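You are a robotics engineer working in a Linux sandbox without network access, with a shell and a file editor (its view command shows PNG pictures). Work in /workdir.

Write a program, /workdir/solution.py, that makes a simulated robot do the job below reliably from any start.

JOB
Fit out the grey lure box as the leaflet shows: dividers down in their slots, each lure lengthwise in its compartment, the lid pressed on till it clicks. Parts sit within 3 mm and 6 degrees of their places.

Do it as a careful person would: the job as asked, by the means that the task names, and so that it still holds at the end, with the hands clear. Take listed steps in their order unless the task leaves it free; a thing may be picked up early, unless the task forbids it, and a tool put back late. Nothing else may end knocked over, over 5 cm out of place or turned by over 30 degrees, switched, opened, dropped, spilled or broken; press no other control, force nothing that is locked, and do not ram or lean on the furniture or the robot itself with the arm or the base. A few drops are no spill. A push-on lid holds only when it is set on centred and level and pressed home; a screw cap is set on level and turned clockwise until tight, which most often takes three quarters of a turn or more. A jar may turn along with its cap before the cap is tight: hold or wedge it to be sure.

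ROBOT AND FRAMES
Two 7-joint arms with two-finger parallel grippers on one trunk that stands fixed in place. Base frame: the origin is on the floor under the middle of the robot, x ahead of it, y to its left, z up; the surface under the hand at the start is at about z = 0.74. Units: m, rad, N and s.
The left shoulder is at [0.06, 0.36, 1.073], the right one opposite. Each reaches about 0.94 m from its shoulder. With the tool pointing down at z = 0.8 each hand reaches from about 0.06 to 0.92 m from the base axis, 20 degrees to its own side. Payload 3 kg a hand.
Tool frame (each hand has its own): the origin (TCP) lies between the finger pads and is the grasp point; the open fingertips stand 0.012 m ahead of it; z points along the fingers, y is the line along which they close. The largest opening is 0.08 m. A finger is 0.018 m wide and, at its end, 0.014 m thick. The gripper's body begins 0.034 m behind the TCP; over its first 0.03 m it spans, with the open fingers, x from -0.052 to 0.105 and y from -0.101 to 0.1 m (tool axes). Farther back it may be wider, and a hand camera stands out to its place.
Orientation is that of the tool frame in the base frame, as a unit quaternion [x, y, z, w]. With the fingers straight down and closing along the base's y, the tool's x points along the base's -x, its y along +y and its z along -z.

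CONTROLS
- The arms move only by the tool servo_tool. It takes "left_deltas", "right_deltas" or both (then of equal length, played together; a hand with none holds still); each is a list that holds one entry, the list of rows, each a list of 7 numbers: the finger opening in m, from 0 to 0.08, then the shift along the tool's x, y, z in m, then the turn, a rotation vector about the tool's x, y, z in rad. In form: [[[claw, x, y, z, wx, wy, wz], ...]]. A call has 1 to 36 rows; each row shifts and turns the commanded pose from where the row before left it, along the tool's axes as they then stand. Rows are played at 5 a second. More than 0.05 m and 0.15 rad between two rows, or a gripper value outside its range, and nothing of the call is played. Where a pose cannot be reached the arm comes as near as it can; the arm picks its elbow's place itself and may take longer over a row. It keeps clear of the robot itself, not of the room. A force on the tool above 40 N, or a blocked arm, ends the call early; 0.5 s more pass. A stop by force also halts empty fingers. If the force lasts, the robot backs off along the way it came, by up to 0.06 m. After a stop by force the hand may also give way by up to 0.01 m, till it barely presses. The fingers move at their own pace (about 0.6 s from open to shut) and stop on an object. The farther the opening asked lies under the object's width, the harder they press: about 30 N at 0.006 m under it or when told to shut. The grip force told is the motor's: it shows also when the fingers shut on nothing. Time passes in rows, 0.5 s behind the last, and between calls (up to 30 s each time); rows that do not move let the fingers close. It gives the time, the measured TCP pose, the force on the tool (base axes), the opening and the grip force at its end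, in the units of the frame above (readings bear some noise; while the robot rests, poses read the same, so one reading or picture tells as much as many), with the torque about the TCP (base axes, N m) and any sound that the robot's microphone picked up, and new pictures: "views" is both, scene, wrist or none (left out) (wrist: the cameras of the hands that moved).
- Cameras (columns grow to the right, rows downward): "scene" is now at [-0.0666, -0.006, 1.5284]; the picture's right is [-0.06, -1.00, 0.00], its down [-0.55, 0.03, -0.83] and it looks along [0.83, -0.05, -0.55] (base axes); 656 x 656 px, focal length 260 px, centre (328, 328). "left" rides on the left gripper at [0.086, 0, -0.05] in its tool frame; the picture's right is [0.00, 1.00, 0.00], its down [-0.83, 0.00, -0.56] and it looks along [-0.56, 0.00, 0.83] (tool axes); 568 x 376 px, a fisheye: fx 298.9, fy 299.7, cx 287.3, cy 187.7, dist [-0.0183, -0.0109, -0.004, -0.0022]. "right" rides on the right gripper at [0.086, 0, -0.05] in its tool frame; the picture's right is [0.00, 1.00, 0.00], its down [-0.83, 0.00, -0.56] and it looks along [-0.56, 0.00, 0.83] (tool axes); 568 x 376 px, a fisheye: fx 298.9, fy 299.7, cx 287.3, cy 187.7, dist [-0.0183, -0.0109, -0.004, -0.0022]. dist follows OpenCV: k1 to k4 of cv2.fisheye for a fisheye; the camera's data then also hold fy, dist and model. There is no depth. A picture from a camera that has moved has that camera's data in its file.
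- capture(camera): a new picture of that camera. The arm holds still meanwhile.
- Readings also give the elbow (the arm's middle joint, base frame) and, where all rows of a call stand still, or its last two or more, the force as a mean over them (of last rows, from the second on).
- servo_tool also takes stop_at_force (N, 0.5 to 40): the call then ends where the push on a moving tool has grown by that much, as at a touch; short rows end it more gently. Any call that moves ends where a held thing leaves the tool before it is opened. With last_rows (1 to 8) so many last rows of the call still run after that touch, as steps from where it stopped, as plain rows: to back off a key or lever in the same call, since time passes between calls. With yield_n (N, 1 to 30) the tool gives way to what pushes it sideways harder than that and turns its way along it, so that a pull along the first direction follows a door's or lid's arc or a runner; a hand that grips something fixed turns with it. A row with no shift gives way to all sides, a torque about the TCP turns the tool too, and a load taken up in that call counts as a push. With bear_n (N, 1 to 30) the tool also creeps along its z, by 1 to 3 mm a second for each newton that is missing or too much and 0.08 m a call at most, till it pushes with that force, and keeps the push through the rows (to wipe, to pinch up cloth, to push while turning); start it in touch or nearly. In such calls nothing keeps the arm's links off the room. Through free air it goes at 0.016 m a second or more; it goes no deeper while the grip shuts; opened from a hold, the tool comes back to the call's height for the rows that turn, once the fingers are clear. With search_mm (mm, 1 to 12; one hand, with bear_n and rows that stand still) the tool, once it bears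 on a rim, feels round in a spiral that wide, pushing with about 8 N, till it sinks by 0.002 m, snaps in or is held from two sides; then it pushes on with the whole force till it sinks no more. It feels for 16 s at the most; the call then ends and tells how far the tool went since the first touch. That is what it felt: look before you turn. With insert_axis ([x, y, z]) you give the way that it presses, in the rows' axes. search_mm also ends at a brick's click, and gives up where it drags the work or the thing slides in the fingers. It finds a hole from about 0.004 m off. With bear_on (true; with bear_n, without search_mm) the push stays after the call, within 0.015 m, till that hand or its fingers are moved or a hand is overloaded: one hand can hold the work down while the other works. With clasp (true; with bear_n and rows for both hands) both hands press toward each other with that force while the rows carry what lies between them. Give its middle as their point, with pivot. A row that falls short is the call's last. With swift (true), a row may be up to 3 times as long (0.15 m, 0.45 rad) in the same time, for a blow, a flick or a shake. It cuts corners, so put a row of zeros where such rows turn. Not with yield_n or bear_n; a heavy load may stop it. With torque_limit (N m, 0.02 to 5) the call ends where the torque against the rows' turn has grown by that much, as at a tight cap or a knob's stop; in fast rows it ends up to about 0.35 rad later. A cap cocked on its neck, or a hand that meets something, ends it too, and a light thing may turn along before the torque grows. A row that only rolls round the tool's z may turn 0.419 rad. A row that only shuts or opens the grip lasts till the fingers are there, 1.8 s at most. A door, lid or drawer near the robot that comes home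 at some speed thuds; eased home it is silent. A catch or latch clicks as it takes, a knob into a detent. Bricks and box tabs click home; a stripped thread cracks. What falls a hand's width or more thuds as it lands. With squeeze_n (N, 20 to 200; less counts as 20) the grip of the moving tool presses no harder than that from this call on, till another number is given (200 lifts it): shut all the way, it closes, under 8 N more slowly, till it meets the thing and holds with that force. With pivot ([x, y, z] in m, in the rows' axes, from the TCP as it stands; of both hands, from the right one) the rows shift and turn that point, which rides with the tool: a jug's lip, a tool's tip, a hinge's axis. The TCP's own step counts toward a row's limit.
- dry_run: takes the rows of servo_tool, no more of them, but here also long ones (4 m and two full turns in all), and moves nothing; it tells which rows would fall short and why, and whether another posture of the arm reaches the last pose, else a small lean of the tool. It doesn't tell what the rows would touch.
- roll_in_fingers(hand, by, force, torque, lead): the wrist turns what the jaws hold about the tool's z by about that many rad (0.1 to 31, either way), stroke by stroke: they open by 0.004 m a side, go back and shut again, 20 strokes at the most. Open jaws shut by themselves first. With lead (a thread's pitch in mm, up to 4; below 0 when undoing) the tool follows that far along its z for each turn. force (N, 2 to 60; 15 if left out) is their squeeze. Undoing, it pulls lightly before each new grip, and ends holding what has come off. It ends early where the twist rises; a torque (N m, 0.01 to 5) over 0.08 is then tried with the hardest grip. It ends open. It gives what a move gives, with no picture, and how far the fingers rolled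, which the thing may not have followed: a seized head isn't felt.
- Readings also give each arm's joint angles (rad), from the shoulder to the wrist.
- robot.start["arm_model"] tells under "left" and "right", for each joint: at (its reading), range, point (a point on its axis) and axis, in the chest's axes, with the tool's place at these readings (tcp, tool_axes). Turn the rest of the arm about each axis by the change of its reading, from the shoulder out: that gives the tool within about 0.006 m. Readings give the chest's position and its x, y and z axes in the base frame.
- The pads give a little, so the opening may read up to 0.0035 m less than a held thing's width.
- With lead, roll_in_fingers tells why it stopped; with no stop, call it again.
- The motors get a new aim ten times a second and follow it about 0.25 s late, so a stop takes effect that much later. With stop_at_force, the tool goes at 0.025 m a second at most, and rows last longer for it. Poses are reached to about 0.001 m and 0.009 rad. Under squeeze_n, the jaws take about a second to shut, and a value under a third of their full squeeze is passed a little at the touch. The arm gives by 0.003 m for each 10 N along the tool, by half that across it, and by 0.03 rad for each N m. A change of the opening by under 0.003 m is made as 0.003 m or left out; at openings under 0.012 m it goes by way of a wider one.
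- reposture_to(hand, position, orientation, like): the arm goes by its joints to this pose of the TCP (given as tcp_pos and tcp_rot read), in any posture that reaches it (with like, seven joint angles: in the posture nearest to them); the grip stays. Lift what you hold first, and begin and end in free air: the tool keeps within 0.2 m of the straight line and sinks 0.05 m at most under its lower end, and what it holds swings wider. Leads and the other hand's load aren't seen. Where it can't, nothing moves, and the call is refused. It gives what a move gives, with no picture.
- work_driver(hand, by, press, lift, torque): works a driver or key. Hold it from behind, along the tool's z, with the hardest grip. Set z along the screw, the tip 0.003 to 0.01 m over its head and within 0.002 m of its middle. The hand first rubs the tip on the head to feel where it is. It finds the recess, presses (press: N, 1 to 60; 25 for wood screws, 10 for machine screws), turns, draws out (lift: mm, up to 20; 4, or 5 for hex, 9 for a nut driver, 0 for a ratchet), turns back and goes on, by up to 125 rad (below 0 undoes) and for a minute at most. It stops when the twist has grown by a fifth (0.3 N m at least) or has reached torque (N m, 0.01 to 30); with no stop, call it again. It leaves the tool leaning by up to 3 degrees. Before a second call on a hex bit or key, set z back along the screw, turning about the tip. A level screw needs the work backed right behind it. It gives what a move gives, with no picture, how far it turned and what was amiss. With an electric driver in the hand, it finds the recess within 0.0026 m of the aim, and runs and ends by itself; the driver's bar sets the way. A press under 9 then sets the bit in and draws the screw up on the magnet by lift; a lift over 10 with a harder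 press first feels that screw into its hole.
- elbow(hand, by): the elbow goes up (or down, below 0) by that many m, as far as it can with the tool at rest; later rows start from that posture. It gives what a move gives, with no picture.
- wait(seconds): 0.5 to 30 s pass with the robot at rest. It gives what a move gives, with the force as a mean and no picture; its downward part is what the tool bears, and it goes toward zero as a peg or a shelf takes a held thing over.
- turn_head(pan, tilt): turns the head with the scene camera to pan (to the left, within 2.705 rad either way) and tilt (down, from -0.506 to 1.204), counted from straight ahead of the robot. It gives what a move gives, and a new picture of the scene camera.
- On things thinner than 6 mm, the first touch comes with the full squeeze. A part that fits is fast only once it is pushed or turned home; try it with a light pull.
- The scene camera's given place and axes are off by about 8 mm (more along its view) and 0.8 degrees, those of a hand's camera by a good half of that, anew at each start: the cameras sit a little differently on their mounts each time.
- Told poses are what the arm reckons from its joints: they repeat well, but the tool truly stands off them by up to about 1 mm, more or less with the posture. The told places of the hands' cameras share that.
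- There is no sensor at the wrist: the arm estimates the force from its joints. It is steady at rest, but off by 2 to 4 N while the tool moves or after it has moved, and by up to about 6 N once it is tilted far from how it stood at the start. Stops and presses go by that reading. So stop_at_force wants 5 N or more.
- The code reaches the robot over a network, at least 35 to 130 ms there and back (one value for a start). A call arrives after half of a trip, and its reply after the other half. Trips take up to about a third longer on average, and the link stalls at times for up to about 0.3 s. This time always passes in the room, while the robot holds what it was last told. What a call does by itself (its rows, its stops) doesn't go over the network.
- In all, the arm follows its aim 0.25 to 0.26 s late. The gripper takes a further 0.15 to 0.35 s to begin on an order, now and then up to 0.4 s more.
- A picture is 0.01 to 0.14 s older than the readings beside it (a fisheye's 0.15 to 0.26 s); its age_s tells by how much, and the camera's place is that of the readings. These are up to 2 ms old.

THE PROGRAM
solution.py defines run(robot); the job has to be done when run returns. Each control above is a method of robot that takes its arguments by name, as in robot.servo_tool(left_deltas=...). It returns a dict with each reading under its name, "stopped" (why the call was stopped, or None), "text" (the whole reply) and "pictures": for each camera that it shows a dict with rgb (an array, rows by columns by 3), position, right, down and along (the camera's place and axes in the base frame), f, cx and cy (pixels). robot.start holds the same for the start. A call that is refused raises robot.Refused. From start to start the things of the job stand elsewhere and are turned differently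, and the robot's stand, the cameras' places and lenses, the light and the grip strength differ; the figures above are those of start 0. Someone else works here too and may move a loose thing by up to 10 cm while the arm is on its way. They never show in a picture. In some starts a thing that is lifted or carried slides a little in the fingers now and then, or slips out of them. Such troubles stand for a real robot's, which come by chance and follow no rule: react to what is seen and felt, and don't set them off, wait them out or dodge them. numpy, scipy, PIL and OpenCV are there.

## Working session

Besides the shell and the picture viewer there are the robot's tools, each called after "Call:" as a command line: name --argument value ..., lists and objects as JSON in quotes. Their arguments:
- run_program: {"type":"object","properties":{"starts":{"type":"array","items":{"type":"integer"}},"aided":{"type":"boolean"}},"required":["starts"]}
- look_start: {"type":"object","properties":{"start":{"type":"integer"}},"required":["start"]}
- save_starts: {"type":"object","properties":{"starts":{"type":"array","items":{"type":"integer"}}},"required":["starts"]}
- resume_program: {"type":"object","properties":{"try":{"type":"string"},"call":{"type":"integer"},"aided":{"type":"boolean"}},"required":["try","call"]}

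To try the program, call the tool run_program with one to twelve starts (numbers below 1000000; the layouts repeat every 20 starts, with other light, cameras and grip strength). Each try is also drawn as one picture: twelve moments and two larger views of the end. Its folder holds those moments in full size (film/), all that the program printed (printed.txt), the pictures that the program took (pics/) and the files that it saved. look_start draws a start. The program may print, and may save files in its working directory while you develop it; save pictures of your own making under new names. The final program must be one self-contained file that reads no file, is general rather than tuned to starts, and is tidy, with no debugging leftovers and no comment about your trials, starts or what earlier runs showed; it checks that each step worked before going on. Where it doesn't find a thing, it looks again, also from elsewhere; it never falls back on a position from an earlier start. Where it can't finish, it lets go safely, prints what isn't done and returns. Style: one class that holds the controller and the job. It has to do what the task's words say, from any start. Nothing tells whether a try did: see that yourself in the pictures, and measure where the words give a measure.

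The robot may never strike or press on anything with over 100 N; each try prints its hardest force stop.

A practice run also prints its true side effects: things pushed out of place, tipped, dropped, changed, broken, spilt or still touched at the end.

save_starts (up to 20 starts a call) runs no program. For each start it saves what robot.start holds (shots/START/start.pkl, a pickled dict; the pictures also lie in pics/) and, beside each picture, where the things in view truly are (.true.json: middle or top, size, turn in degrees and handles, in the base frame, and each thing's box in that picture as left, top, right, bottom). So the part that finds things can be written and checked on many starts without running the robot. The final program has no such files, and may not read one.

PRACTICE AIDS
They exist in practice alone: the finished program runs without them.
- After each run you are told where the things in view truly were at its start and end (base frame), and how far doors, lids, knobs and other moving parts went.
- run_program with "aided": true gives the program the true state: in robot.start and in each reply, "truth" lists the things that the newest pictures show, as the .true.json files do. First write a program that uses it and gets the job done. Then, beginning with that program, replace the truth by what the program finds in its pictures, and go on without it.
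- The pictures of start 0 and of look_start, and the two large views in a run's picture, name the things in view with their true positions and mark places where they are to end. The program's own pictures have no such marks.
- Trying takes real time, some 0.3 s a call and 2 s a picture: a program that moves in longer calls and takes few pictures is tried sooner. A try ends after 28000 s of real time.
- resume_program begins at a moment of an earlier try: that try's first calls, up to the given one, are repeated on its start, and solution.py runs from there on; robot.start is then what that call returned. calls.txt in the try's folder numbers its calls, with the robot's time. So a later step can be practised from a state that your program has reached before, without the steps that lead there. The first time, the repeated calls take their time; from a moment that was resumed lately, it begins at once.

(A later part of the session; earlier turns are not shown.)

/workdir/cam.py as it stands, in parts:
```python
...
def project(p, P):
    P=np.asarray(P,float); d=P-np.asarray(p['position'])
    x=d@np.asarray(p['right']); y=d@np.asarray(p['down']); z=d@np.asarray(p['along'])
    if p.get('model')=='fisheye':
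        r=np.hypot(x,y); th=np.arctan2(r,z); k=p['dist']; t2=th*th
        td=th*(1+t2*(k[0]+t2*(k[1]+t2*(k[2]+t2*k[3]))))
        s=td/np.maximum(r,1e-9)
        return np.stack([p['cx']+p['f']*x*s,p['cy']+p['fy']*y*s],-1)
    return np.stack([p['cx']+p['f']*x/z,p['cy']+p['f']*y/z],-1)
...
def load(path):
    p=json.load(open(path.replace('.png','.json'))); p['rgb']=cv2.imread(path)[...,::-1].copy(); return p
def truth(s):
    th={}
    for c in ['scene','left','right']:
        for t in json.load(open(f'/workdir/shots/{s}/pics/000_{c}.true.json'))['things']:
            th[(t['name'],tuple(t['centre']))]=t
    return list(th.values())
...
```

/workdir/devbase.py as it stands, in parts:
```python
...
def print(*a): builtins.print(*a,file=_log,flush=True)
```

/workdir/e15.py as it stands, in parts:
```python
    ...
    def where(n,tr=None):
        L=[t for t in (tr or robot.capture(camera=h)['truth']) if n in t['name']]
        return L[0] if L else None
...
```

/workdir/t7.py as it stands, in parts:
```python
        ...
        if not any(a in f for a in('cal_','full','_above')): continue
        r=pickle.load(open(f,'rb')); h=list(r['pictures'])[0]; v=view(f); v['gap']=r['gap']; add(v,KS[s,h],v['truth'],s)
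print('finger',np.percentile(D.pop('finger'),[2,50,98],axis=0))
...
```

View /workdir/v/a.png

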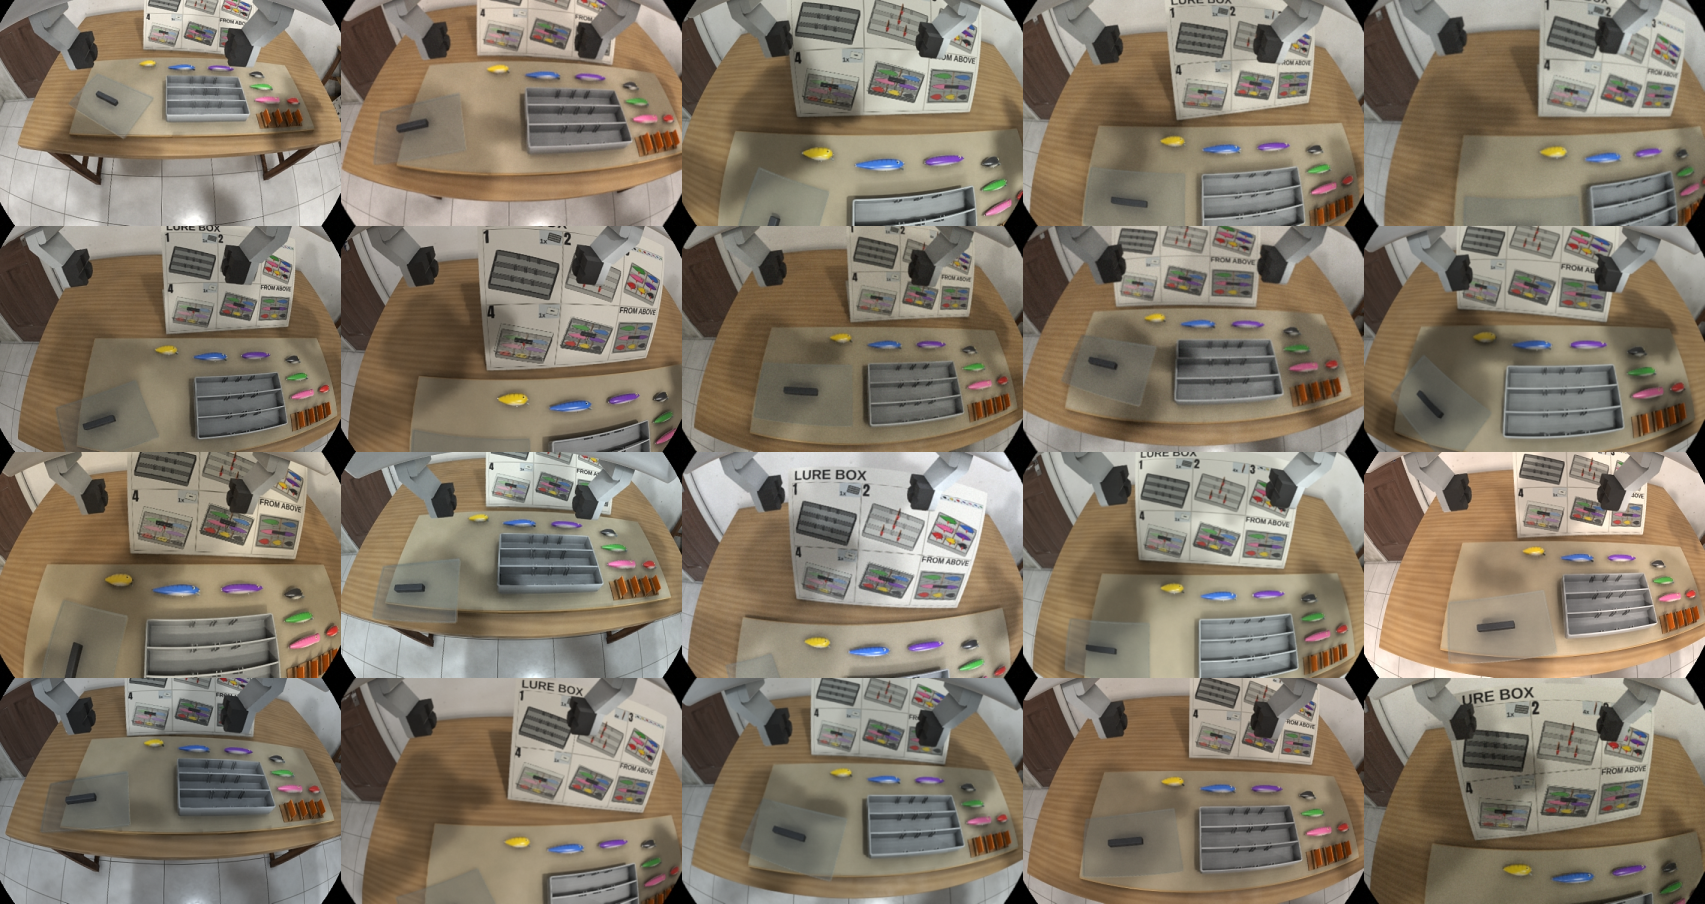

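```bash
mkdir -p /workdir/src; cd /workdir/src; cat > a_head.py <<'EOF'
"""Fits out the grey lure box as its leaflet shows: dividers, then lures, then the lid.

Lengths are in m and angles in rad. The pose of a hand is (x, y, z, yaw, pitch, roll), with all
angles zero for fingers that point down and close along y. The pose of a thing is (x, y, z, yaw).
"""
from types import SimpleNamespace

import cv2
import numpy as np
from scipy.ndimage import gaussian_filter1d
from scipy.optimize import least_squares
from scipy.spatial.transform import Rotation

MM = 0.001
DEG = np.pi / 180


class LureBoxJob:
    """Controls both arms and does the job."""

    # The robot.
    SIDE = {"left": 1, "right": -1}
    SHOULDER = np.array([0.06, 0.36])
    FINGERTIP = 12 * MM
    FINGERS_DOWN = np.diag([-1.0, 1.0, -1.0])

    # The table, the packing board on it and the box. The box's pose is the middle of its rim.
    TABLE = 0.74
    BOARD = 14 * MM
    BOX = np.array([135, 217, 34]) * MM
    BOX_DEPTH = 30 * MM
    RIM_X, RIB_X, RIM_Y = 66.5 * MM, 22.2 * MM, 107.6 * MM
    DIVIDER = np.array([40, 3, 29]) * MM
    LID = np.array([222, 141]) * MM
    HANDLE = np.array([76, 14, 16]) * MM
    HANDLE_TOP = 26 * MM

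    # The leaflet's plan, in mm from the middle of the box. All lures head to the box's -y.
    SLOTS = [(-44.5, -35.3), (-44.5, 35.3), (0, 0), (44.5, 0)]
    LURES = {
        "green": ("minnow", (44.5, 53)),
        "pink": ("popper", (0, 53)),
        "red": ("crankbait", (-44.5, 70.7)),
        "black": ("crankbait", (-44.5, -70.7)),
        "purple": ("pencil", (0, -53)),
        "blue": ("minnow", (44.5, -53)),
        "yellow": ("crankbait", (-44.5, 0)),
    }

    # Lures on their side, in mm: height, where to grip, and half widths from tail to head.
    SHAPES = {
        "minnow": (16, 10, {-43.5: 2, -35: 4.3, -25: 6.7, -15: 8.6, -5: 9.8, 5: 10.4, 15: 10.5,
                            25: 9.6, 33: 7.6, 38: 5, 42.5: 2}),
        "popper": (19, 10, {-45: 1.5, -35: 4.8, -25: 7.3, -15: 9.1, -5: 10.2, 5: 10.5, 15: 10.4,
                            30: 10.1, 43: 10}),
        "pencil": (17, 5, {-45.5: 2.5, -40: 5.5, -32: 8, -20: 9.2, 0: 9.4, 15: 8.6, 28: 6.9,
                           38: 4.3, 45: 1.5}),
        "crankbait": (18, 6, {-28: 1.5, -20: 5.5, -10: 9.3, 0: 11.5, 7: 12, 15: 10.8, 21: 8,
                              25.5: 3.5}),
    }

    # Paints: hue and its spread in degrees, the least and the full saturation.
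    PAINTS = {
        "green": (117, 35, 0.10, 0.50),
        "blue": (221, 20, 0.12, 0.60),
        "purple": (266, 20, 0.10, 0.55),
        "pink": (333, 19, 0.10, 0.45),
        "red": (1, 11, 0.20, 0.70),
        "yellow": (48, 11, 0.28, 0.68),
        "orange": (23, 10, 0.55, 0.80),
    }

    def __init__(self, robot):
        self.robot = robot
        self.reading = robot.start
        self.aim = {hand: self.pose(hand) for hand in self.SIDE}
        self.opening = {hand: 0.08 for hand in self.SIDE}
        self.mount = {hand: self.told_mount(hand) for hand in self.SIDE}
        self.balance = {}
        self.hand = None
        self.box = None
        self.board = None
        self.leaflet = np.empty((0, 3))
        self.parts = {name: self.lure_model(name) for name in self.LURES}
        self.parts["divider"] = self.block_model("orange", self.DIVIDER, 17.5 * MM, 9 * MM)
        self.parts["lid"] = self.block_model("black", self.HANDLE, self.HANDLE_TOP - 8 * MM, 0)

EOF
cat > b_geo.py <<'EOF'
    # ------------------------------------------------------------------ geometry

    @staticmethod
    def wrap(angle, period=2 * np.pi):
        return (angle + period / 2) % period - period / 2

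    @staticmethod
    def place(pose, points):
        """Takes points from a thing's own frame to the base frame."""
        cos, sin = np.cos(pose[3]), np.sin(pose[3])
        return np.asarray(points) @ [[cos, sin, 0], [-sin, cos, 0], [0, 0, 1]] + pose[:3]

    @staticmethod
    def local(pose, points):
        """Takes points from the base frame to a thing's own frame."""
        cos, sin = np.cos(pose[3]), np.sin(pose[3])
        return (np.asarray(points) - pose[:3]) @ [[cos, -sin, 0], [sin, cos, 0], [0, 0, 1]]

    def covers(self, pose, size, points, margin=0.0):
        """Tells which points lie over a rectangle of that size."""
        return (np.abs(self.local(pose, points)[..., :2]) < np.asarray(size[:2]) / 2 + margin).all(-1)

    @staticmethod
    def grid(xs, ys, zs):
        return np.stack(np.meshgrid(xs, ys, zs, indexing="ij"), -1).reshape(-1, 3)

    def axes(self, pose):
        return Rotation.from_euler("ZYX", pose[3:]).as_matrix() @ self.FINGERS_DOWN

    def from_tool(self, pose, points):
        return np.asarray(points) @ self.axes(pose).T + pose[:3]

    def lure_model(self, name):
        """The painted part of a lure's body, head along +x, without its pale belly at -y."""
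        height, grip, widths = self.SHAPES[self.LURES[name][0]]
        along, half = np.array(list(widths.items()), float).T
        turn = np.linspace(-2.5, 2.5, 21)
        points = np.stack([np.outer(along, np.ones_like(turn)), np.outer(half, np.cos(turn)),
                           np.outer(half, np.sin(turn)) * height / 2 / half.max()], -1)
        size = np.array([np.ptp(along), 2 * half.max(), height]) * MM
        return SimpleNamespace(paint=name, points=points.reshape(-1, 3) * MM, size=size,
                               middle=height / 2 * MM, hidden=-np.inf, grip=grip * MM)

    def block_model(self, paint, size, middle, hidden):
        """A block with its middle that high over the board and so much of its foot hidden."""
        points = self.grid(*([-half, half] for half in size / 2))
        return SimpleNamespace(paint=paint, points=points, size=size, middle=middle,
                               hidden=hidden - size[2] / 2 + 1 * MM, grip=0.0)

EOF
cat > d_pic.py <<'EOF'
    # ------------------------------------------------------------------ pictures

    def told_mount(self, hand):
        """The camera's place and rotation vector in the tool frame, as the robot tells them."""
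        picture, pose = self.reading["pictures"][hand], self.pose(hand)
        axes = self.axes(pose).T @ np.array([picture[key] for key in ("right", "down", "along")]).T
        return np.r_[(picture["position"] - pose[:3]) @ self.axes(pose),
                     Rotation.from_matrix(axes).as_rotvec()]

    def look(self):
        """Takes a picture with the working hand, which must be at rest."""
        picture = self.robot.capture(camera=self.hand)["pictures"][self.hand]
        rgb = cv2.GaussianBlur(np.asarray(picture["rgb"], np.float32), (0, 0), 0.6)
        view = SimpleNamespace(hand=self.hand, lens=picture, pose=self.pose(), gap=self.gap(),
                               rgb=rgb * self.balance.get(self.hand, np.float32(1)), maps={})
        view.open = self.open_field(view)
        return view

    def open_field(self, view):
        """The mask of the pixels that neither the lens's edge nor a finger hides."""
        rows, columns = view.rgb.shape[:2]
        mask = np.zeros((rows, columns), np.float32)
        cv2.circle(mask, (int(view.lens["cx"]), int(view.lens["cy"])), int(view.lens["f"]), 1, -1)
        mask[:3] = mask[-8:] = mask[:, :3] = mask[:, -3:] = 0
        pad = self.grid([-10, 10], [0, 17], [-7, 10])
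        shank = np.r_[self.grid([-10, 10], [9, 17], [-6]), self.grid([-12, 12], [25, 40], [-34])]
        for side in (1, -1):
            for block in (pad, shank):
                points = (block * MM + [0, view.gap / 2, 0]) * [1, side, 1]
                pixels = self.project(view, self.from_tool(view.pose, points))
                cv2.fillConvexPoly(mask, cv2.convexHull(np.rint(pixels).astype(np.int32)), 0)
        return mask

    def to_camera(self, view, points, mount=None):
        mount = self.mount[view.hand] if mount is None else mount
        in_tool = (points - view.pose[:3]) @ self.axes(view.pose)
        return (in_tool - mount[:3]) @ cv2.Rodrigues(mount[3:])[0]

    def project(self, view, points, mount=None):
        """The pixels at which the fisheye shows points of the base frame."""
        seen, lens = self.to_camera(view, points, mount), view.lens
        radius = np.maximum(np.hypot(seen[..., 0], seen[..., 1]), 1e-9)
        angle = np.minimum(np.arctan2(radius, seen[..., 2]), 1.4)
        scale = angle * np.polyval([*lens["dist"][::-1], 1], angle ** 2) / radius
        return seen[..., :2] * scale[..., None] * [lens["f"], lens["fy"]] + [lens["cx"], lens["cy"]]

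    @staticmethod
    def sample(image, pixels):
        spots = np.ascontiguousarray(pixels.reshape(len(pixels), -1, 2), np.float32)
        values = cv2.remap(image, spots, None, cv2.INTER_LINEAR, borderMode=cv2.BORDER_REPLICATE)
        return values.reshape(pixels.shape[:-1] + image.shape[2:])

    def colour_map(self, view, name):
        """Per pixel: how much it is of a paint, how warm it is, or the log of its blue."""
        if name not in view.maps:
            red, blue, top = view.rgb[..., 0], view.rgb[..., 2], view.rgb.max(-1)
            if name == "warmth":
                result = (red - blue) / (red + blue + 10)
            elif name == "rim":
                result = np.log(blue + 8)
            elif name == "black":
                usual = np.median(top[view.open > 0])
                warmth = np.clip(self.colour_map(view, "warmth"), 0, 0.15)
                colour = np.clip((top - view.rgb.min(-1)) / (top + 10) - 0.25, 0, 0.3)
                result = np.clip(np.log((usual + 8) / (top + 8)) - 4 * warmth - 4 * colour + 0.2, -0.5, 2)
            else:
                hue, spread, least, full = self.PAINTS[name]
                off = self.wrap(cv2.cvtColor(view.rgb, cv2.COLOR_RGB2HSV)[..., 0] - hue, 360)
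                saturation = (top - view.rgb.min(-1)) / (top + 8)
                result = np.clip((saturation - least) / (full - least), 0, 1) * np.exp(-(off / spread) ** 4)
            view.maps[name] = result.astype(np.float32)
        return view.maps[name]

    def plan_view(self, view, frame, size, step):
        """A level grid of points about a frame, with their pixels and whether they are in sight."""
        xs, ys = (np.arange(-side / 2, side / 2, step) for side in size)
        points = self.place(frame, self.grid(xs, ys, [0])).reshape(len(xs), len(ys), 3)
        pixels = self.project(view, points)
        return points, pixels, self.sample(view.open, pixels) > 0.5

    # ------------------------------------------------------------------ fitting edges

    def cross_lines(self, view, points, ahead, outside):
        """The pixels of points on edges, and the edges' normals in the picture towards outside."""
        pixels = self.project(view, points)
        along = self.project(view, ahead) - pixels
        normals = along[:, ::-1] * [1, -1] / np.maximum(np.linalg.norm(along, axis=1), 1e-9)[:, None]
        flip = np.sign(((self.project(view, outside) - pixels) * normals).sum(1))
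        return pixels, normals * flip[:, None]

    def slopes(self, image, pixels, normals, reach, span):
        """The slope of an image across each edge, every quarter pixel, averaged along the edge."""
        offsets = np.arange(-reach - 3, reach + 3.01, 0.25)[:, None, None]
        sweep = np.linspace(-span, span, 5)[:, None] * (normals[:, None, None, ::-1] * [1, -1])
        spots = pixels[:, None, None] + offsets * normals[:, None, None] + sweep
        return 4 * gaussian_filter1d(self.sample(image, spots).mean(2), 2.5, axis=1, order=1)[:, 12:-12]

    def strongest(self, view, score, least, points, pixels, normals, in_sight=None):
        """Picks the best peak across each edge and keeps the edges that have a clear one."""
        best = np.clip(score.argmax(1), 1, score.shape[1] - 2)
        before, peak, after = (score[np.arange(len(best)), best + step] for step in (-1, 0, 1))
        fine = np.clip((before - after) / np.minimum(2 * (before - 2 * peak + after), -1e-9), -1, 1)
        offset = (best + fine - (score.shape[1] - 1) / 2) / 4
        if in_sight is None:
            in_sight = self.sample(view.open, pixels[None])[0] > 0.5
        keep = in_sight & (peak > least) & (peak >= np.maximum(before, after))
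        return SimpleNamespace(view=view, points=points[keep], normals=normals[keep],
                               pixels=(pixels + normals * offset[:, None])[keep], tried=in_sight.sum())

    def misfit(self, edges, points, mount=None):
        return ((self.project(edges.view, points, mount) - edges.pixels) * edges.normals).sum(1)

    @staticmethod
    def solve(misfit, guess, prior, spread, noise):
        """Robust least squares; a value with no spread stays at its prior."""
        spread = np.asarray(spread, float)
        free = spread > 0

        def values(steps):
            result = np.array(prior, float)
            result[free] += steps * spread[free]
            return result

        def cost(steps):
            errors = misfit(values(steps)) / noise
            return np.r_[np.sign(errors) * np.sqrt(np.log1p(errors ** 2)), steps]

        return values(least_squares(cost, (guess - prior)[free] / spread[free], max_nfev=12).x)

    # ------------------------------------------------------------------ cameras

    def finger_marks(self, gap):
        """Points on the dark pads' edges in the tool frame, with the ways along and across them."""
        marks = ([((9, 10.2, z), (0, 0, 1), (0, 1, 0)) for z in (-2, 1, 4, 6)]
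                 + [((9, y, 8.5), (0, 1, 0), (0, 0, 1)) for y in (4, 6, 8)]
                 + [((x, 10, -6.2), (1, 0, 0), (0, 0, -1)) for x in (-5, -1, 3, 6)])
        marks = np.array(marks) * MM
        marks[:, 0, 1] += gap / 2
        return np.r_[marks, marks * [1, -1, 1]].transpose(1, 0, 2)

    def finger_edges(self, view, reach):
        points, along, across = self.finger_marks(view.gap)
        pixels, normals = self.cross_lines(
            view, *(self.from_tool(view.pose, p) for p in (points, points + along, points + across)))
        score = self.slopes(view.rgb.mean(-1), pixels, normals, reach, 2)
        return self.strongest(view, score, 3, points, pixels, normals, np.ones(len(points), bool))

    def place_camera(self, view):
        """Finds where the camera sits from the open fingers, and its white balance from their grey."""
        points, _, across = self.finger_marks(view.gap)
        shifts = self.grid(*[np.arange(-14, 14.1) * MM] * 3)[:, None]
        shade = np.log(view.rgb.mean(-1) + 8)
        light, dark = (self.sample(shade, self.project(view, self.from_tool(view.pose, p - shifts)))
                       for p in (points + across, points - across))
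        contrast = np.sqrt(np.maximum(light - dark, 0)).sum(1)
        self.mount[view.hand][:3] += shifts[contrast.argmax(), 0]
        grey = self.grid([9 * MM], np.array([-1, 1]) * (view.gap / 2 + 12.7 * MM), np.arange(-3, 7) * MM)
        colour = self.sample(view.rgb, self.project(view, self.from_tool(view.pose, grey))[None])[0].mean(0)
        self.balance[view.hand] = colour.mean() / colour

    def refine_camera(self, views, box):
        """Fits the camera's mount to the fingers and to the level rim of the box."""
        hand = views[0].hand
        prior = np.r_[self.mount[hand], np.tile(box, len(views))]
        spread = np.r_[[5 * MM] * 3, [0.6 * DEG] * 3, [20 * MM, 20 * MM, 2 * MM, 5 * DEG] * len(views)]
        state = prior
        for reach in (8, 4, 2, 2):
            rims = [self.rim_edges(view, pose, reach) for view, pose in zip(views, state[6:].reshape(-1, 4))]
            fingers = [self.finger_edges(view, reach) for view in views]

            def misfit(values):
                return np.concatenate(
                    [self.misfit(edges, self.place(pose, edges.points), values[:6])
                     for edges, pose in zip(rims, values[6:].reshape(-1, 4))]
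                    + [self.misfit(edges, self.from_tool(edges.view.pose, edges.points), values[:6])
                       for edges in fingers])

            state = self.solve(misfit, state, prior, spread, reach / 5)
            self.mount[hand] = state[:6].copy()

    # ------------------------------------------------------------------ seeing the box

    def rim_edges(self, view, box, reach):
        """Finds the tops of the box's walls, which show as light bands."""
        lengthwise = self.grid([-self.RIM_X, -self.RIB_X, self.RIB_X, self.RIM_X],
                               np.outer([-1, 1], [12, 23, 46, 56, 69, 82, 95]).ravel() * MM, [0])
        ends = self.grid(np.add.outer([-44.5, 0, 44.5], [-12, -4, 4, 12]).ravel() * MM,
                         [-self.RIM_Y, self.RIM_Y], [0])
        points = np.r_[lengthwise, ends]
        across = np.repeat([[1, 0, 0], [0, 1, 0]], [len(lengthwise), len(ends)], axis=0)
        half = across * np.where(np.abs(points[:, :1]) == self.RIB_X, 1.25 * MM, 1.0 * MM)
        pixels, normals = self.cross_lines(
            view, *(self.place(box, p) for p in (points, points + half[:, [1, 0, 2]], points + half)))
        rise, fall = (side * self.slopes(self.colour_map(view, "rim"),
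                                         self.project(view, self.place(box, points - side * half)),
                                         normals, reach, 4) for side in (1, -1))
        score = rise + fall + 2 * np.sqrt(np.maximum(rise, 0) * np.maximum(fall, 0))
        return self.strongest(view, score, 0.05, points, pixels, normals)

    def fit_box(self, view, guess):
        """The box's pose near a guess, or None where the picture doesn't bear it out."""
        box = guess
        for reach in (14, 6, 3, 2):
            edges = self.rim_edges(view, box, reach)
            box = self.solve(lambda pose: self.misfit(edges, self.place(pose, edges.points)),
                             box, guess, [10 * MM, 10 * MM, 2 * MM, 5 * DEG], reach / 5)
        good = np.abs(self.misfit(edges, self.place(box, edges.points))) < 1
        self.dbg = (good.sum(), edges.tried, good[np.abs(edges.points[:, 1]) == self.RIM_Y].sum())
        at_ends = np.abs(edges.points[:, 1]) == self.RIM_Y
        return box if good.sum() > max(0.55 * edges.tried, 15) and good[at_ends].sum() >= 4 else None

    def spot_box(self, view):
        """Searches a whole picture for a grey patch on the board that fits the box's rim."""
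        rim, step = self.TABLE + self.BOARD + self.BOX[2], 3 * MM
        frame = np.array([0.6, 0, rim - self.BOX[2] / 2, 0])
        points, pixels, in_sight = self.plan_view(view, frame, (0.8, 1.2), step)
        warmth = np.clip(self.sample(self.colour_map(view, "warmth"), pixels), 0, 0.1)
        warmth = np.where(in_sight, warmth, 0.05).astype(np.float32)
        span = np.arange(-55, 56) * step
        window = self.grid(span, span, [0]).reshape(len(span), len(span), 3)
        turns, scores = np.arange(-90, 90, 4) * DEG, []
        for turn in turns:
            inner, gap, outer = (self.covers(np.array([0, 0, 0, turn]), self.BOX, window, margin * MM)
                                 for margin in (0, 12, 30))
            ring = outer & ~gap
            scores.append(cv2.filter2D(warmth, -1, (ring / ring.sum() - inner / inner.sum()).astype(np.float32)))
        scores = np.array(scores)
        for _ in range(3):
            turn, row, column = np.unravel_index(scores.argmax(), scores.shape)
            guess = np.r_[points[row, column, :2], rim, turns[turn]]
            for nudge in self.grid([0, -1, 1], [0, -1, 1], [0]) * 12 * MM:
                box = self.fit_box(view, guess + np.r_[nudge, 0])
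                if box is not None:
                    return box
            scores[:, np.linalg.norm(points[..., :2] - guess[:2], axis=-1) < 0.05] = -1
        return None

    # ------------------------------------------------------------------ seeing the loose parts

    def outline(self, view, part, pose):
        """Points of a part that lie on its outline in the picture, with their pixels and normals."""
        seen = self.to_camera(view, self.place(pose, part.points))
        flat = (seen[:, :2] / np.maximum(seen[:, 2:], 1e-3)).astype(np.float32)
        hull = cv2.convexHull(flat, returnPoints=False)[:, 0]
        hull = np.r_[hull, hull[0]]
        run = np.r_[0, np.cumsum(np.linalg.norm(np.diff(flat[hull], axis=0), axis=1))]
        marks = (np.arange(72) + 0.5) / 72 * run[-1]
        points, ahead = (np.stack([np.interp(at, run, axis) for axis in part.points[hull].T], 1)
                         for at in (marks, marks + run[-1] / 500))
        shown = points[:, 2] > part.hidden
        points, ahead = points[shown], ahead[shown]
        return (points, *self.cross_lines(view, *(self.place(pose, p) for p in (points, ahead, points * 1.1))))

    def contrast(self, view, part, pose, width):
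        """How much more of the part's paint lies just inside its outline than just outside."""
        _, pixels, normals = self.outline(view, part, pose)
        in_sight = self.sample(view.open, pixels[None])[0] > 0.5
        steps = np.array([-1, -0.5, 0.5, 1])[:, None, None] * width
        paint = self.sample(self.colour_map(view, part.paint), pixels + steps * normals)
        return np.clip(paint[:2].mean(0) - paint[2:].mean(0), -0.3, 0.8)[in_sight].sum() / max(in_sight.sum(), 24)

    def fit_part(self, view, part, guess, lift=0.0):
        """Fits a part's outline near a guess; gives the pose and the share of the outline that fits."""
        pose = guess
        for reach in (10, 6, 3, 3):
            points, pixels, normals = self.outline(view, part, pose)
            score = -self.slopes(self.colour_map(view, part.paint), pixels, normals, reach, 1)
            edges = self.strongest(view, score, 0.05, points, pixels, normals)
            pose = self.solve(lambda value: self.misfit(edges, self.place(value, edges.points)),
                              pose, guess, [15 * MM, 15 * MM, lift, 20 * DEG], reach / 4)
        errors = self.misfit(edges, self.place(pose, edges.points))
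        return pose, np.exp(-(errors / 1.5) ** 2).sum() / max(edges.tried, 24)

    def spot_parts(self, view, part, frame, size):
        """All poses of a part that the picture shows over an area at the frame's level, best first."""
        step = 1.5 * MM
        points, pixels, in_sight = self.plan_view(view, frame + [0, 0, part.middle, 0], size, step)
        mask = (self.sample(self.colour_map(view, part.paint), pixels) > 0.5) & in_sight
        mask = cv2.morphologyEx(mask.astype(np.uint8), cv2.MORPH_CLOSE, np.ones((3, 3), np.uint8))
        count, labels, stats, _ = cv2.connectedComponentsWithStats(mask)
        found = []
        for label in range(1, count):
            if not 0.25 * np.prod(part.size[:2]) < stats[label, cv2.CC_STAT_AREA] * step ** 2 < 0.004:
                continue
            middle = points[labels == label].mean(0)
            guesses = [np.r_[middle, turn] for turn in np.arange(-90, 90, 12) * DEG]
            guess = max(guesses, key=lambda pose: self.contrast(view, part, pose, 5))
            pose, share = max((self.fit_part(view, part, guess + [0, 0, 0, turn]) for turn in (0, np.pi)),
                              key=lambda fit: fit[1])
            found.append((share, pose, self.contrast(view, part, pose, 4)))
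        return sorted(found, key=lambda fit: -fit[0])

EOF
cat > c_move.py <<'EOF'
    # ------------------------------------------------------------------ moving

    def pose(self, hand=None):
        hand = hand or self.hand
        axes = Rotation.from_quat(self.reading[hand + "_tcp_rot"]).as_matrix() @ self.FINGERS_DOWN
        return np.r_[self.reading[hand + "_tcp_pos"], Rotation.from_matrix(axes).as_euler("ZYX")]

    def gap(self):
        return self.reading[self.hand + "_finger_gap"]

EOF
cd /workdir; cat > off.py <<'EOF'
"""offline harness"""
import sys,pickle,numpy as np,glob,types
from scipy.spatial.transform import Rotation as Rot
from cam import truth,save
exec(''.join(open(f).read() for f in sorted(glob.glob('/workdir/src/[a-z]_*.py'))))
np.set_printoptions(precision=2,suppress=True,linewidth=220)
class Fake:
    def __init__(s,st): s.start=pickle.load(open(f'/workdir/shots/{st%20}/start.pkl','rb'))
    def capture(s,camera): return s.r
def job(st): return LureBoxJob(Fake(st))
def view(j,f,gap=None):
    r=pickle.load(open(f,'rb')); h=list(r['pictures'])[0]; j.robot.r=r; j.hand=h
    j.reading={h+'_tcp_pos':r['pose'][0],h+'_tcp_rot':Rot.from_matrix(r['pose'][1]).as_quat(),h+'_finger_gap':r['gap']}
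    v=j.look(); v.truth=r.get('truth'); return v
def tr(v,key,near=None):
    L=[t for t in v.truth if key in t['name']]
    if not L: return None
    return min(L,key=lambda t:0 if near is None else np.linalg.norm(np.array(t['centre'][:2])-near[:2]))
def calibrated(s,use=(0,1,2),verbose=False):
    j=job(s); c=np.array([t for t in truth(s) if 'grey' in t['name']][0]['centre']); c[2]=0.788
    for h in ('left','right'):
        m0=j.mount[h].copy()
        j.place_camera(view(j,f'runs/006_start{s}/cal_{h}0.pkl')); m1=j.mount[h].copy()
        V=[view(j,f'runs/006_start{s}/cal_{h}{i}.pkl') for i in use]
        box=j.spot_box(V[0]); j.refine_camera(V,box)
        if verbose:
            print(s,h[0],'spot',(box[:3]-c)*1000,'coarse',(m1-m0)[:3]*1000,'fine',(j.mount[h]-m0)[:3]*1000,np.degrees((j.mount[h]-m0)[3:]),j.balance[h])
            E=np.array([j.fit_box(view(j,f'runs/006_start{s}/cal_{h}{i}.pkl'),box)-np.r_[c,0] for i in range(6)])*[1000,1000,1000,57.3]
            print('      fits mean',E.mean(0),'std',E.std(0))
    j.box=np.r_[c,0]
    return j
EOF
cat > t8.py <<'EOF'
from off import *
import time
for s in (0,1,2,5,10,14):
    t=time.time(); calibrated(s,verbose=True); 
print(time.time()-t)
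EOF
python3 t8.py
```

```text
0 l spot [-0.95 -2.23 -0.48] coarse [-2. -6. -5.] fine [-2.27 -5.64 -4.82] [-0.19  0.12  0.32] [1.01 0.99 1.  ]
      fits mean [-0.28 -0.46  0.32 -0.02] std [0.22 0.38 0.6  0.11]
0 r spot [-2.14 -1.34 -1.88] coarse [-4.  1.  6.] fine [-4.13  1.04  6.18] [-0.37 -0.19 -0.14] [1.01 1.01 0.99]
      fits mean [-0.84 -0.26  0.11  0.32] std [0.27 0.41 0.67 0.05]
1 l spot [-0.48 -2.47  0.48] coarse [ 3.  2. -3.] fine [ 2.68  0.93 -2.64] [-0.47  0.49 -0.24] [0.96 1.   1.04]
      fits mean [-0.25  0.2   0.3  -0.03] std [0.19 0.19 0.28 0.07]
1 r spot [-0.68 -0.88 -0.34] coarse [-3. -1. -1.] fine [-3.85 -1.76 -0.91] [-0.11  0.41 -0.38] [0.96 0.99 1.05]
      fits mean [-0.44  0.19 -0.2  -0.  ] std [0.19 0.19 0.35 0.02]
2 l spot [-0.66 -1.03 -1.1 ] coarse [ 5.  3. -2.] fine [ 5.83  1.86 -1.85] [-0.44  0.03 -0.53] [1.03 0.98 0.99]
      fits mean [-0.22  0.11  0.18  0.09] std [0.18 0.38 0.35 0.07]
2 r spot [-1.24 -0.34 -0.42] coarse [  3.   4. -10.] fine [  2.61   3.95 -10.21] [-0.07 -0.02  0.3 ] [1.   0.99 1.01]
      fits mean [-0.56  0.02  0.56 -0.26] std [0.37 0.44 0.35 0.05]
5 l spot [-1.8  -1.77 -0.83] coarse [-1. -8.  1.] fine [-1.23 -8.27  1.47] [-0.36 -0.11 -0.24] [1.   0.99 1.01]
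      fits mean [-0.36 -0.31  0.05  0.11] std [0.33 0.47 0.39 0.05]
5 r spot [-1.48  0.58 -0.12] coarse [-4.  5.  1.] fine [-4.68  3.81  1.13] [-0.33  0.4  -0.13] [0.98 0.99 1.03]
      fits mean [-0.13  1.34  0.31 -0.23] std [0.72 0.54 0.45 0.1 ]
10 l spot [-1.08 -1.54 -0.39] coarse [ 7.  0. -8.] fine [ 7.23 -1.06 -7.13] [-0.41  0.03 -0.48] [0.95 0.98 1.07]
      fits mean [ 0.12 -0.49  0.41  0.35] std [0.37 0.38 0.47 0.08]
10 r spot [-0.62  0.35 -1.42] coarse [-4.  1.  5.] fine [-4.42  0.85  4.71] [ 0.26  0.13 -0.05] [1.01 0.98 1.01]
      fits mean [-1.03  0.22 -0.66  0.06] std [0.38 0.49 0.51 0.04]
14 l spot [-0.69  0.31 -1.03] coarse [ 2.  2. -2.] fine [ 1.72  1.77 -1.8 ] [0.01 0.22 0.11] [0.95 1.   1.05]
      fits mean [-0.89  0.93 -0.57  0.07] std [0.12 0.25 0.5  0.06]
14 r spot [-0.82  0.67 -0.94] coarse [ 1.  4. -3.] fine [ 1.07  4.45 -2.59] [ 0.18 -0.32 -0.38] [0.97 1.   1.03]
      fits mean [-0.42 -0.04 -0.11 -0.13] std [0.26 0.37 0.45 0.05]
1.4969286918640137
```

```bash
cd /workdir && ls && cat src/a_head.py src/b_geo.py src/c_move.py
```

```text
cam.py
devbase.py
e1.py
e10.py
e11.py
e12.py
e13.py
e14.py
e15.py
e16.py
e2.py
e3.py
e4.py
e5.py
e6.py
e7.py
e8.py
e9.py
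ks.pkl
mk.sh
off.py
pics
runs
shots
show.py
solution.py
src
start0
t1.py
t2.py
t3.py
t4.py
t5.py
t6.py
t7.py
t8.py
tab.py
v
"""Fits out the grey lure box as its leaflet shows: dividers, then lures, then the lid.

Lengths are in m and angles in rad. The pose of a hand is (x, y, z, yaw, pitch, roll), with all
angles zero for fingers that point down and close along y. The pose of a thing is (x, y, z, yaw).
"""
from types import SimpleNamespace

import cv2
import numpy as np
from scipy.ndimage import gaussian_filter1d
from scipy.optimize import least_squares
from scipy.spatial.transform import Rotation

MM = 0.001
DEG = np.pi / 180


class LureBoxJob:
    """Controls both arms and does the job."""

    # The robot.
    SIDE = {"left": 1, "right": -1}
    SHOULDER = np.array([0.06, 0.36])
    FINGERTIP = 12 * MM
    FINGERS_DOWN = np.diag([-1.0, 1.0, -1.0])

    # The table, the packing board on it and the box. The box's pose is the middle of its rim.
    TABLE = 0.74
    BOARD = 14 * MM
    BOX = np.array([135, 217, 34]) * MM
    BOX_DEPTH = 30 * MM
    RIM_X, RIB_X, RIM_Y = 66.5 * MM, 22.2 * MM, 107.6 * MM
    DIVIDER = np.array([40, 3, 29]) * MM
    LID = np.array([222, 141]) * MM
    HANDLE = np.array([76, 14, 16]) * MM
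    HANDLE_TOP = 26 * MM

    # The leaflet's plan, in mm from the middle of the box. All lures head to the box's -y.
    SLOTS = [(-44.5, -35.3), (-44.5, 35.3), (0, 0), (44.5, 0)]
    LURES = {
        "green": ("minnow", (44.5, 53)),
        "pink": ("popper", (0, 53)),
        "red": ("crankbait", (-44.5, 70.7)),
        "black": ("crankbait", (-44.5, -70.7)),
        "purple": ("pencil", (0, -53)),
        "blue": ("minnow", (44.5, -53)),
        "yellow": ("crankbait", (-44.5, 0)),
    }

    # Lures on their side, in mm: height, where to grip, and half widths from tail to head.
    SHAPES = {
        "minnow": (16, 10, {-43.5: 2, -35: 4.3, -25: 6.7, -15: 8.6, -5: 9.8, 5: 10.4, 15: 10.5,
                            25: 9.6, 33: 7.6, 38: 5, 42.5: 2}),
        "popper": (19, 10, {-45: 1.5, -35: 4.8, -25: 7.3, -15: 9.1, -5: 10.2, 5: 10.5, 15: 10.4,
                            30: 10.1, 43: 10}),
        "pencil": (17, 5, {-45.5: 2.5, -40: 5.5, -32: 8, -20: 9.2, 0: 9.4, 15: 8.6, 28: 6.9,
                           38: 4.3, 45: 1.5}),
        "crankbait": (18, 6, {-28: 1.5, -20: 5.5, -10: 9.3, 0: 11.5, 7: 12, 15: 10.8, 21: 8,
                              25.5: 3.5}),
    }

    # Paints: hue and its spread in degrees, the least and the full saturation.
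    PAINTS = {
        "green": (117, 35, 0.10, 0.50),
        "blue": (221, 20, 0.12, 0.60),
        "purple": (266, 20, 0.10, 0.55),
        "pink": (333, 19, 0.10, 0.45),
        "red": (1, 11, 0.20, 0.70),
        "yellow": (48, 11, 0.28, 0.68),
        "orange": (23, 10, 0.55, 0.80),
    }

    def __init__(self, robot):
        self.robot = robot
        self.reading = robot.start
        self.aim = {hand: self.pose(hand) for hand in self.SIDE}
        self.opening = {hand: 0.08 for hand in self.SIDE}
        self.mount = {hand: self.told_mount(hand) for hand in self.SIDE}
        self.balance = {}
        self.hand = None
        self.box = None
        self.board = None
        self.leaflet = np.empty((0, 3))
        self.parts = {name: self.lure_model(name) for name in self.LURES}
        self.parts["divider"] = self.block_model("orange", self.DIVIDER, 17.5 * MM, 9 * MM)
        self.parts["lid"] = self.block_model("black", self.HANDLE, self.HANDLE_TOP - 8 * MM, 0)

    # ------------------------------------------------------------------ geometry

    @staticmethod
    def wrap(angle, period=2 * np.pi):
        return (angle + period / 2) % period - period / 2

    @staticmethod
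    def place(pose, points):
        """Takes points from a thing's own frame to the base frame."""
        cos, sin = np.cos(pose[3]), np.sin(pose[3])
        return np.asarray(points) @ [[cos, sin, 0], [-sin, cos, 0], [0, 0, 1]] + pose[:3]

    @staticmethod
    def local(pose, points):
        """Takes points from the base frame to a thing's own frame."""
        cos, sin = np.cos(pose[3]), np.sin(pose[3])
        return (np.asarray(points) - pose[:3]) @ [[cos, -sin, 0], [sin, cos, 0], [0, 0, 1]]

    def covers(self, pose, size, points, margin=0.0):
        """Tells which points lie over a rectangle of that size."""
        return (np.abs(self.local(pose, points)[..., :2]) < np.asarray(size[:2]) / 2 + margin).all(-1)

    @staticmethod
    def grid(xs, ys, zs):
        return np.stack(np.meshgrid(xs, ys, zs, indexing="ij"), -1).reshape(-1, 3)

    def axes(self, pose):
        return Rotation.from_euler("ZYX", pose[3:]).as_matrix() @ self.FINGERS_DOWN

    def from_tool(self, pose, points):
        return np.asarray(points) @ self.axes(pose).T + pose[:3]

    def lure_model(self, name):
        """The painted part of a lure's body, head along +x, without its pale belly at -y."""
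        height, grip, widths = self.SHAPES[self.LURES[name][0]]
        along, half = np.array(list(widths.items()), float).T
        turn = np.linspace(-2.5, 2.5, 21)
        points = np.stack([np.outer(along, np.ones_like(turn)), np.outer(half, np.cos(turn)),
                           np.outer(half, np.sin(turn)) * height / 2 / half.max()], -1)
        size = np.array([np.ptp(along), 2 * half.max(), height]) * MM
        return SimpleNamespace(paint=name, points=points.reshape(-1, 3) * MM, size=size,
                               middle=height / 2 * MM, hidden=-np.inf, grip=grip * MM)

    def block_model(self, paint, size, middle, hidden):
        """A block with its middle that high over the board and so much of its foot hidden."""
        points = self.grid(*([-half, half] for half in size / 2))
        return SimpleNamespace(paint=paint, points=points, size=size, middle=middle,
                               hidden=hidden - size[2] / 2 + 1 * MM, grip=0.0)

    # ------------------------------------------------------------------ moving

    def pose(self, hand=None):
        hand = hand or self.hand
        axes = Rotation.from_quat(self.reading[hand + "_tcp_rot"]).as_matrix() @ self.FINGERS_DOWN
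        return np.r_[self.reading[hand + "_tcp_pos"], Rotation.from_matrix(axes).as_euler("ZYX")]

    def gap(self):
        return self.reading[self.hand + "_finger_gap"]
```

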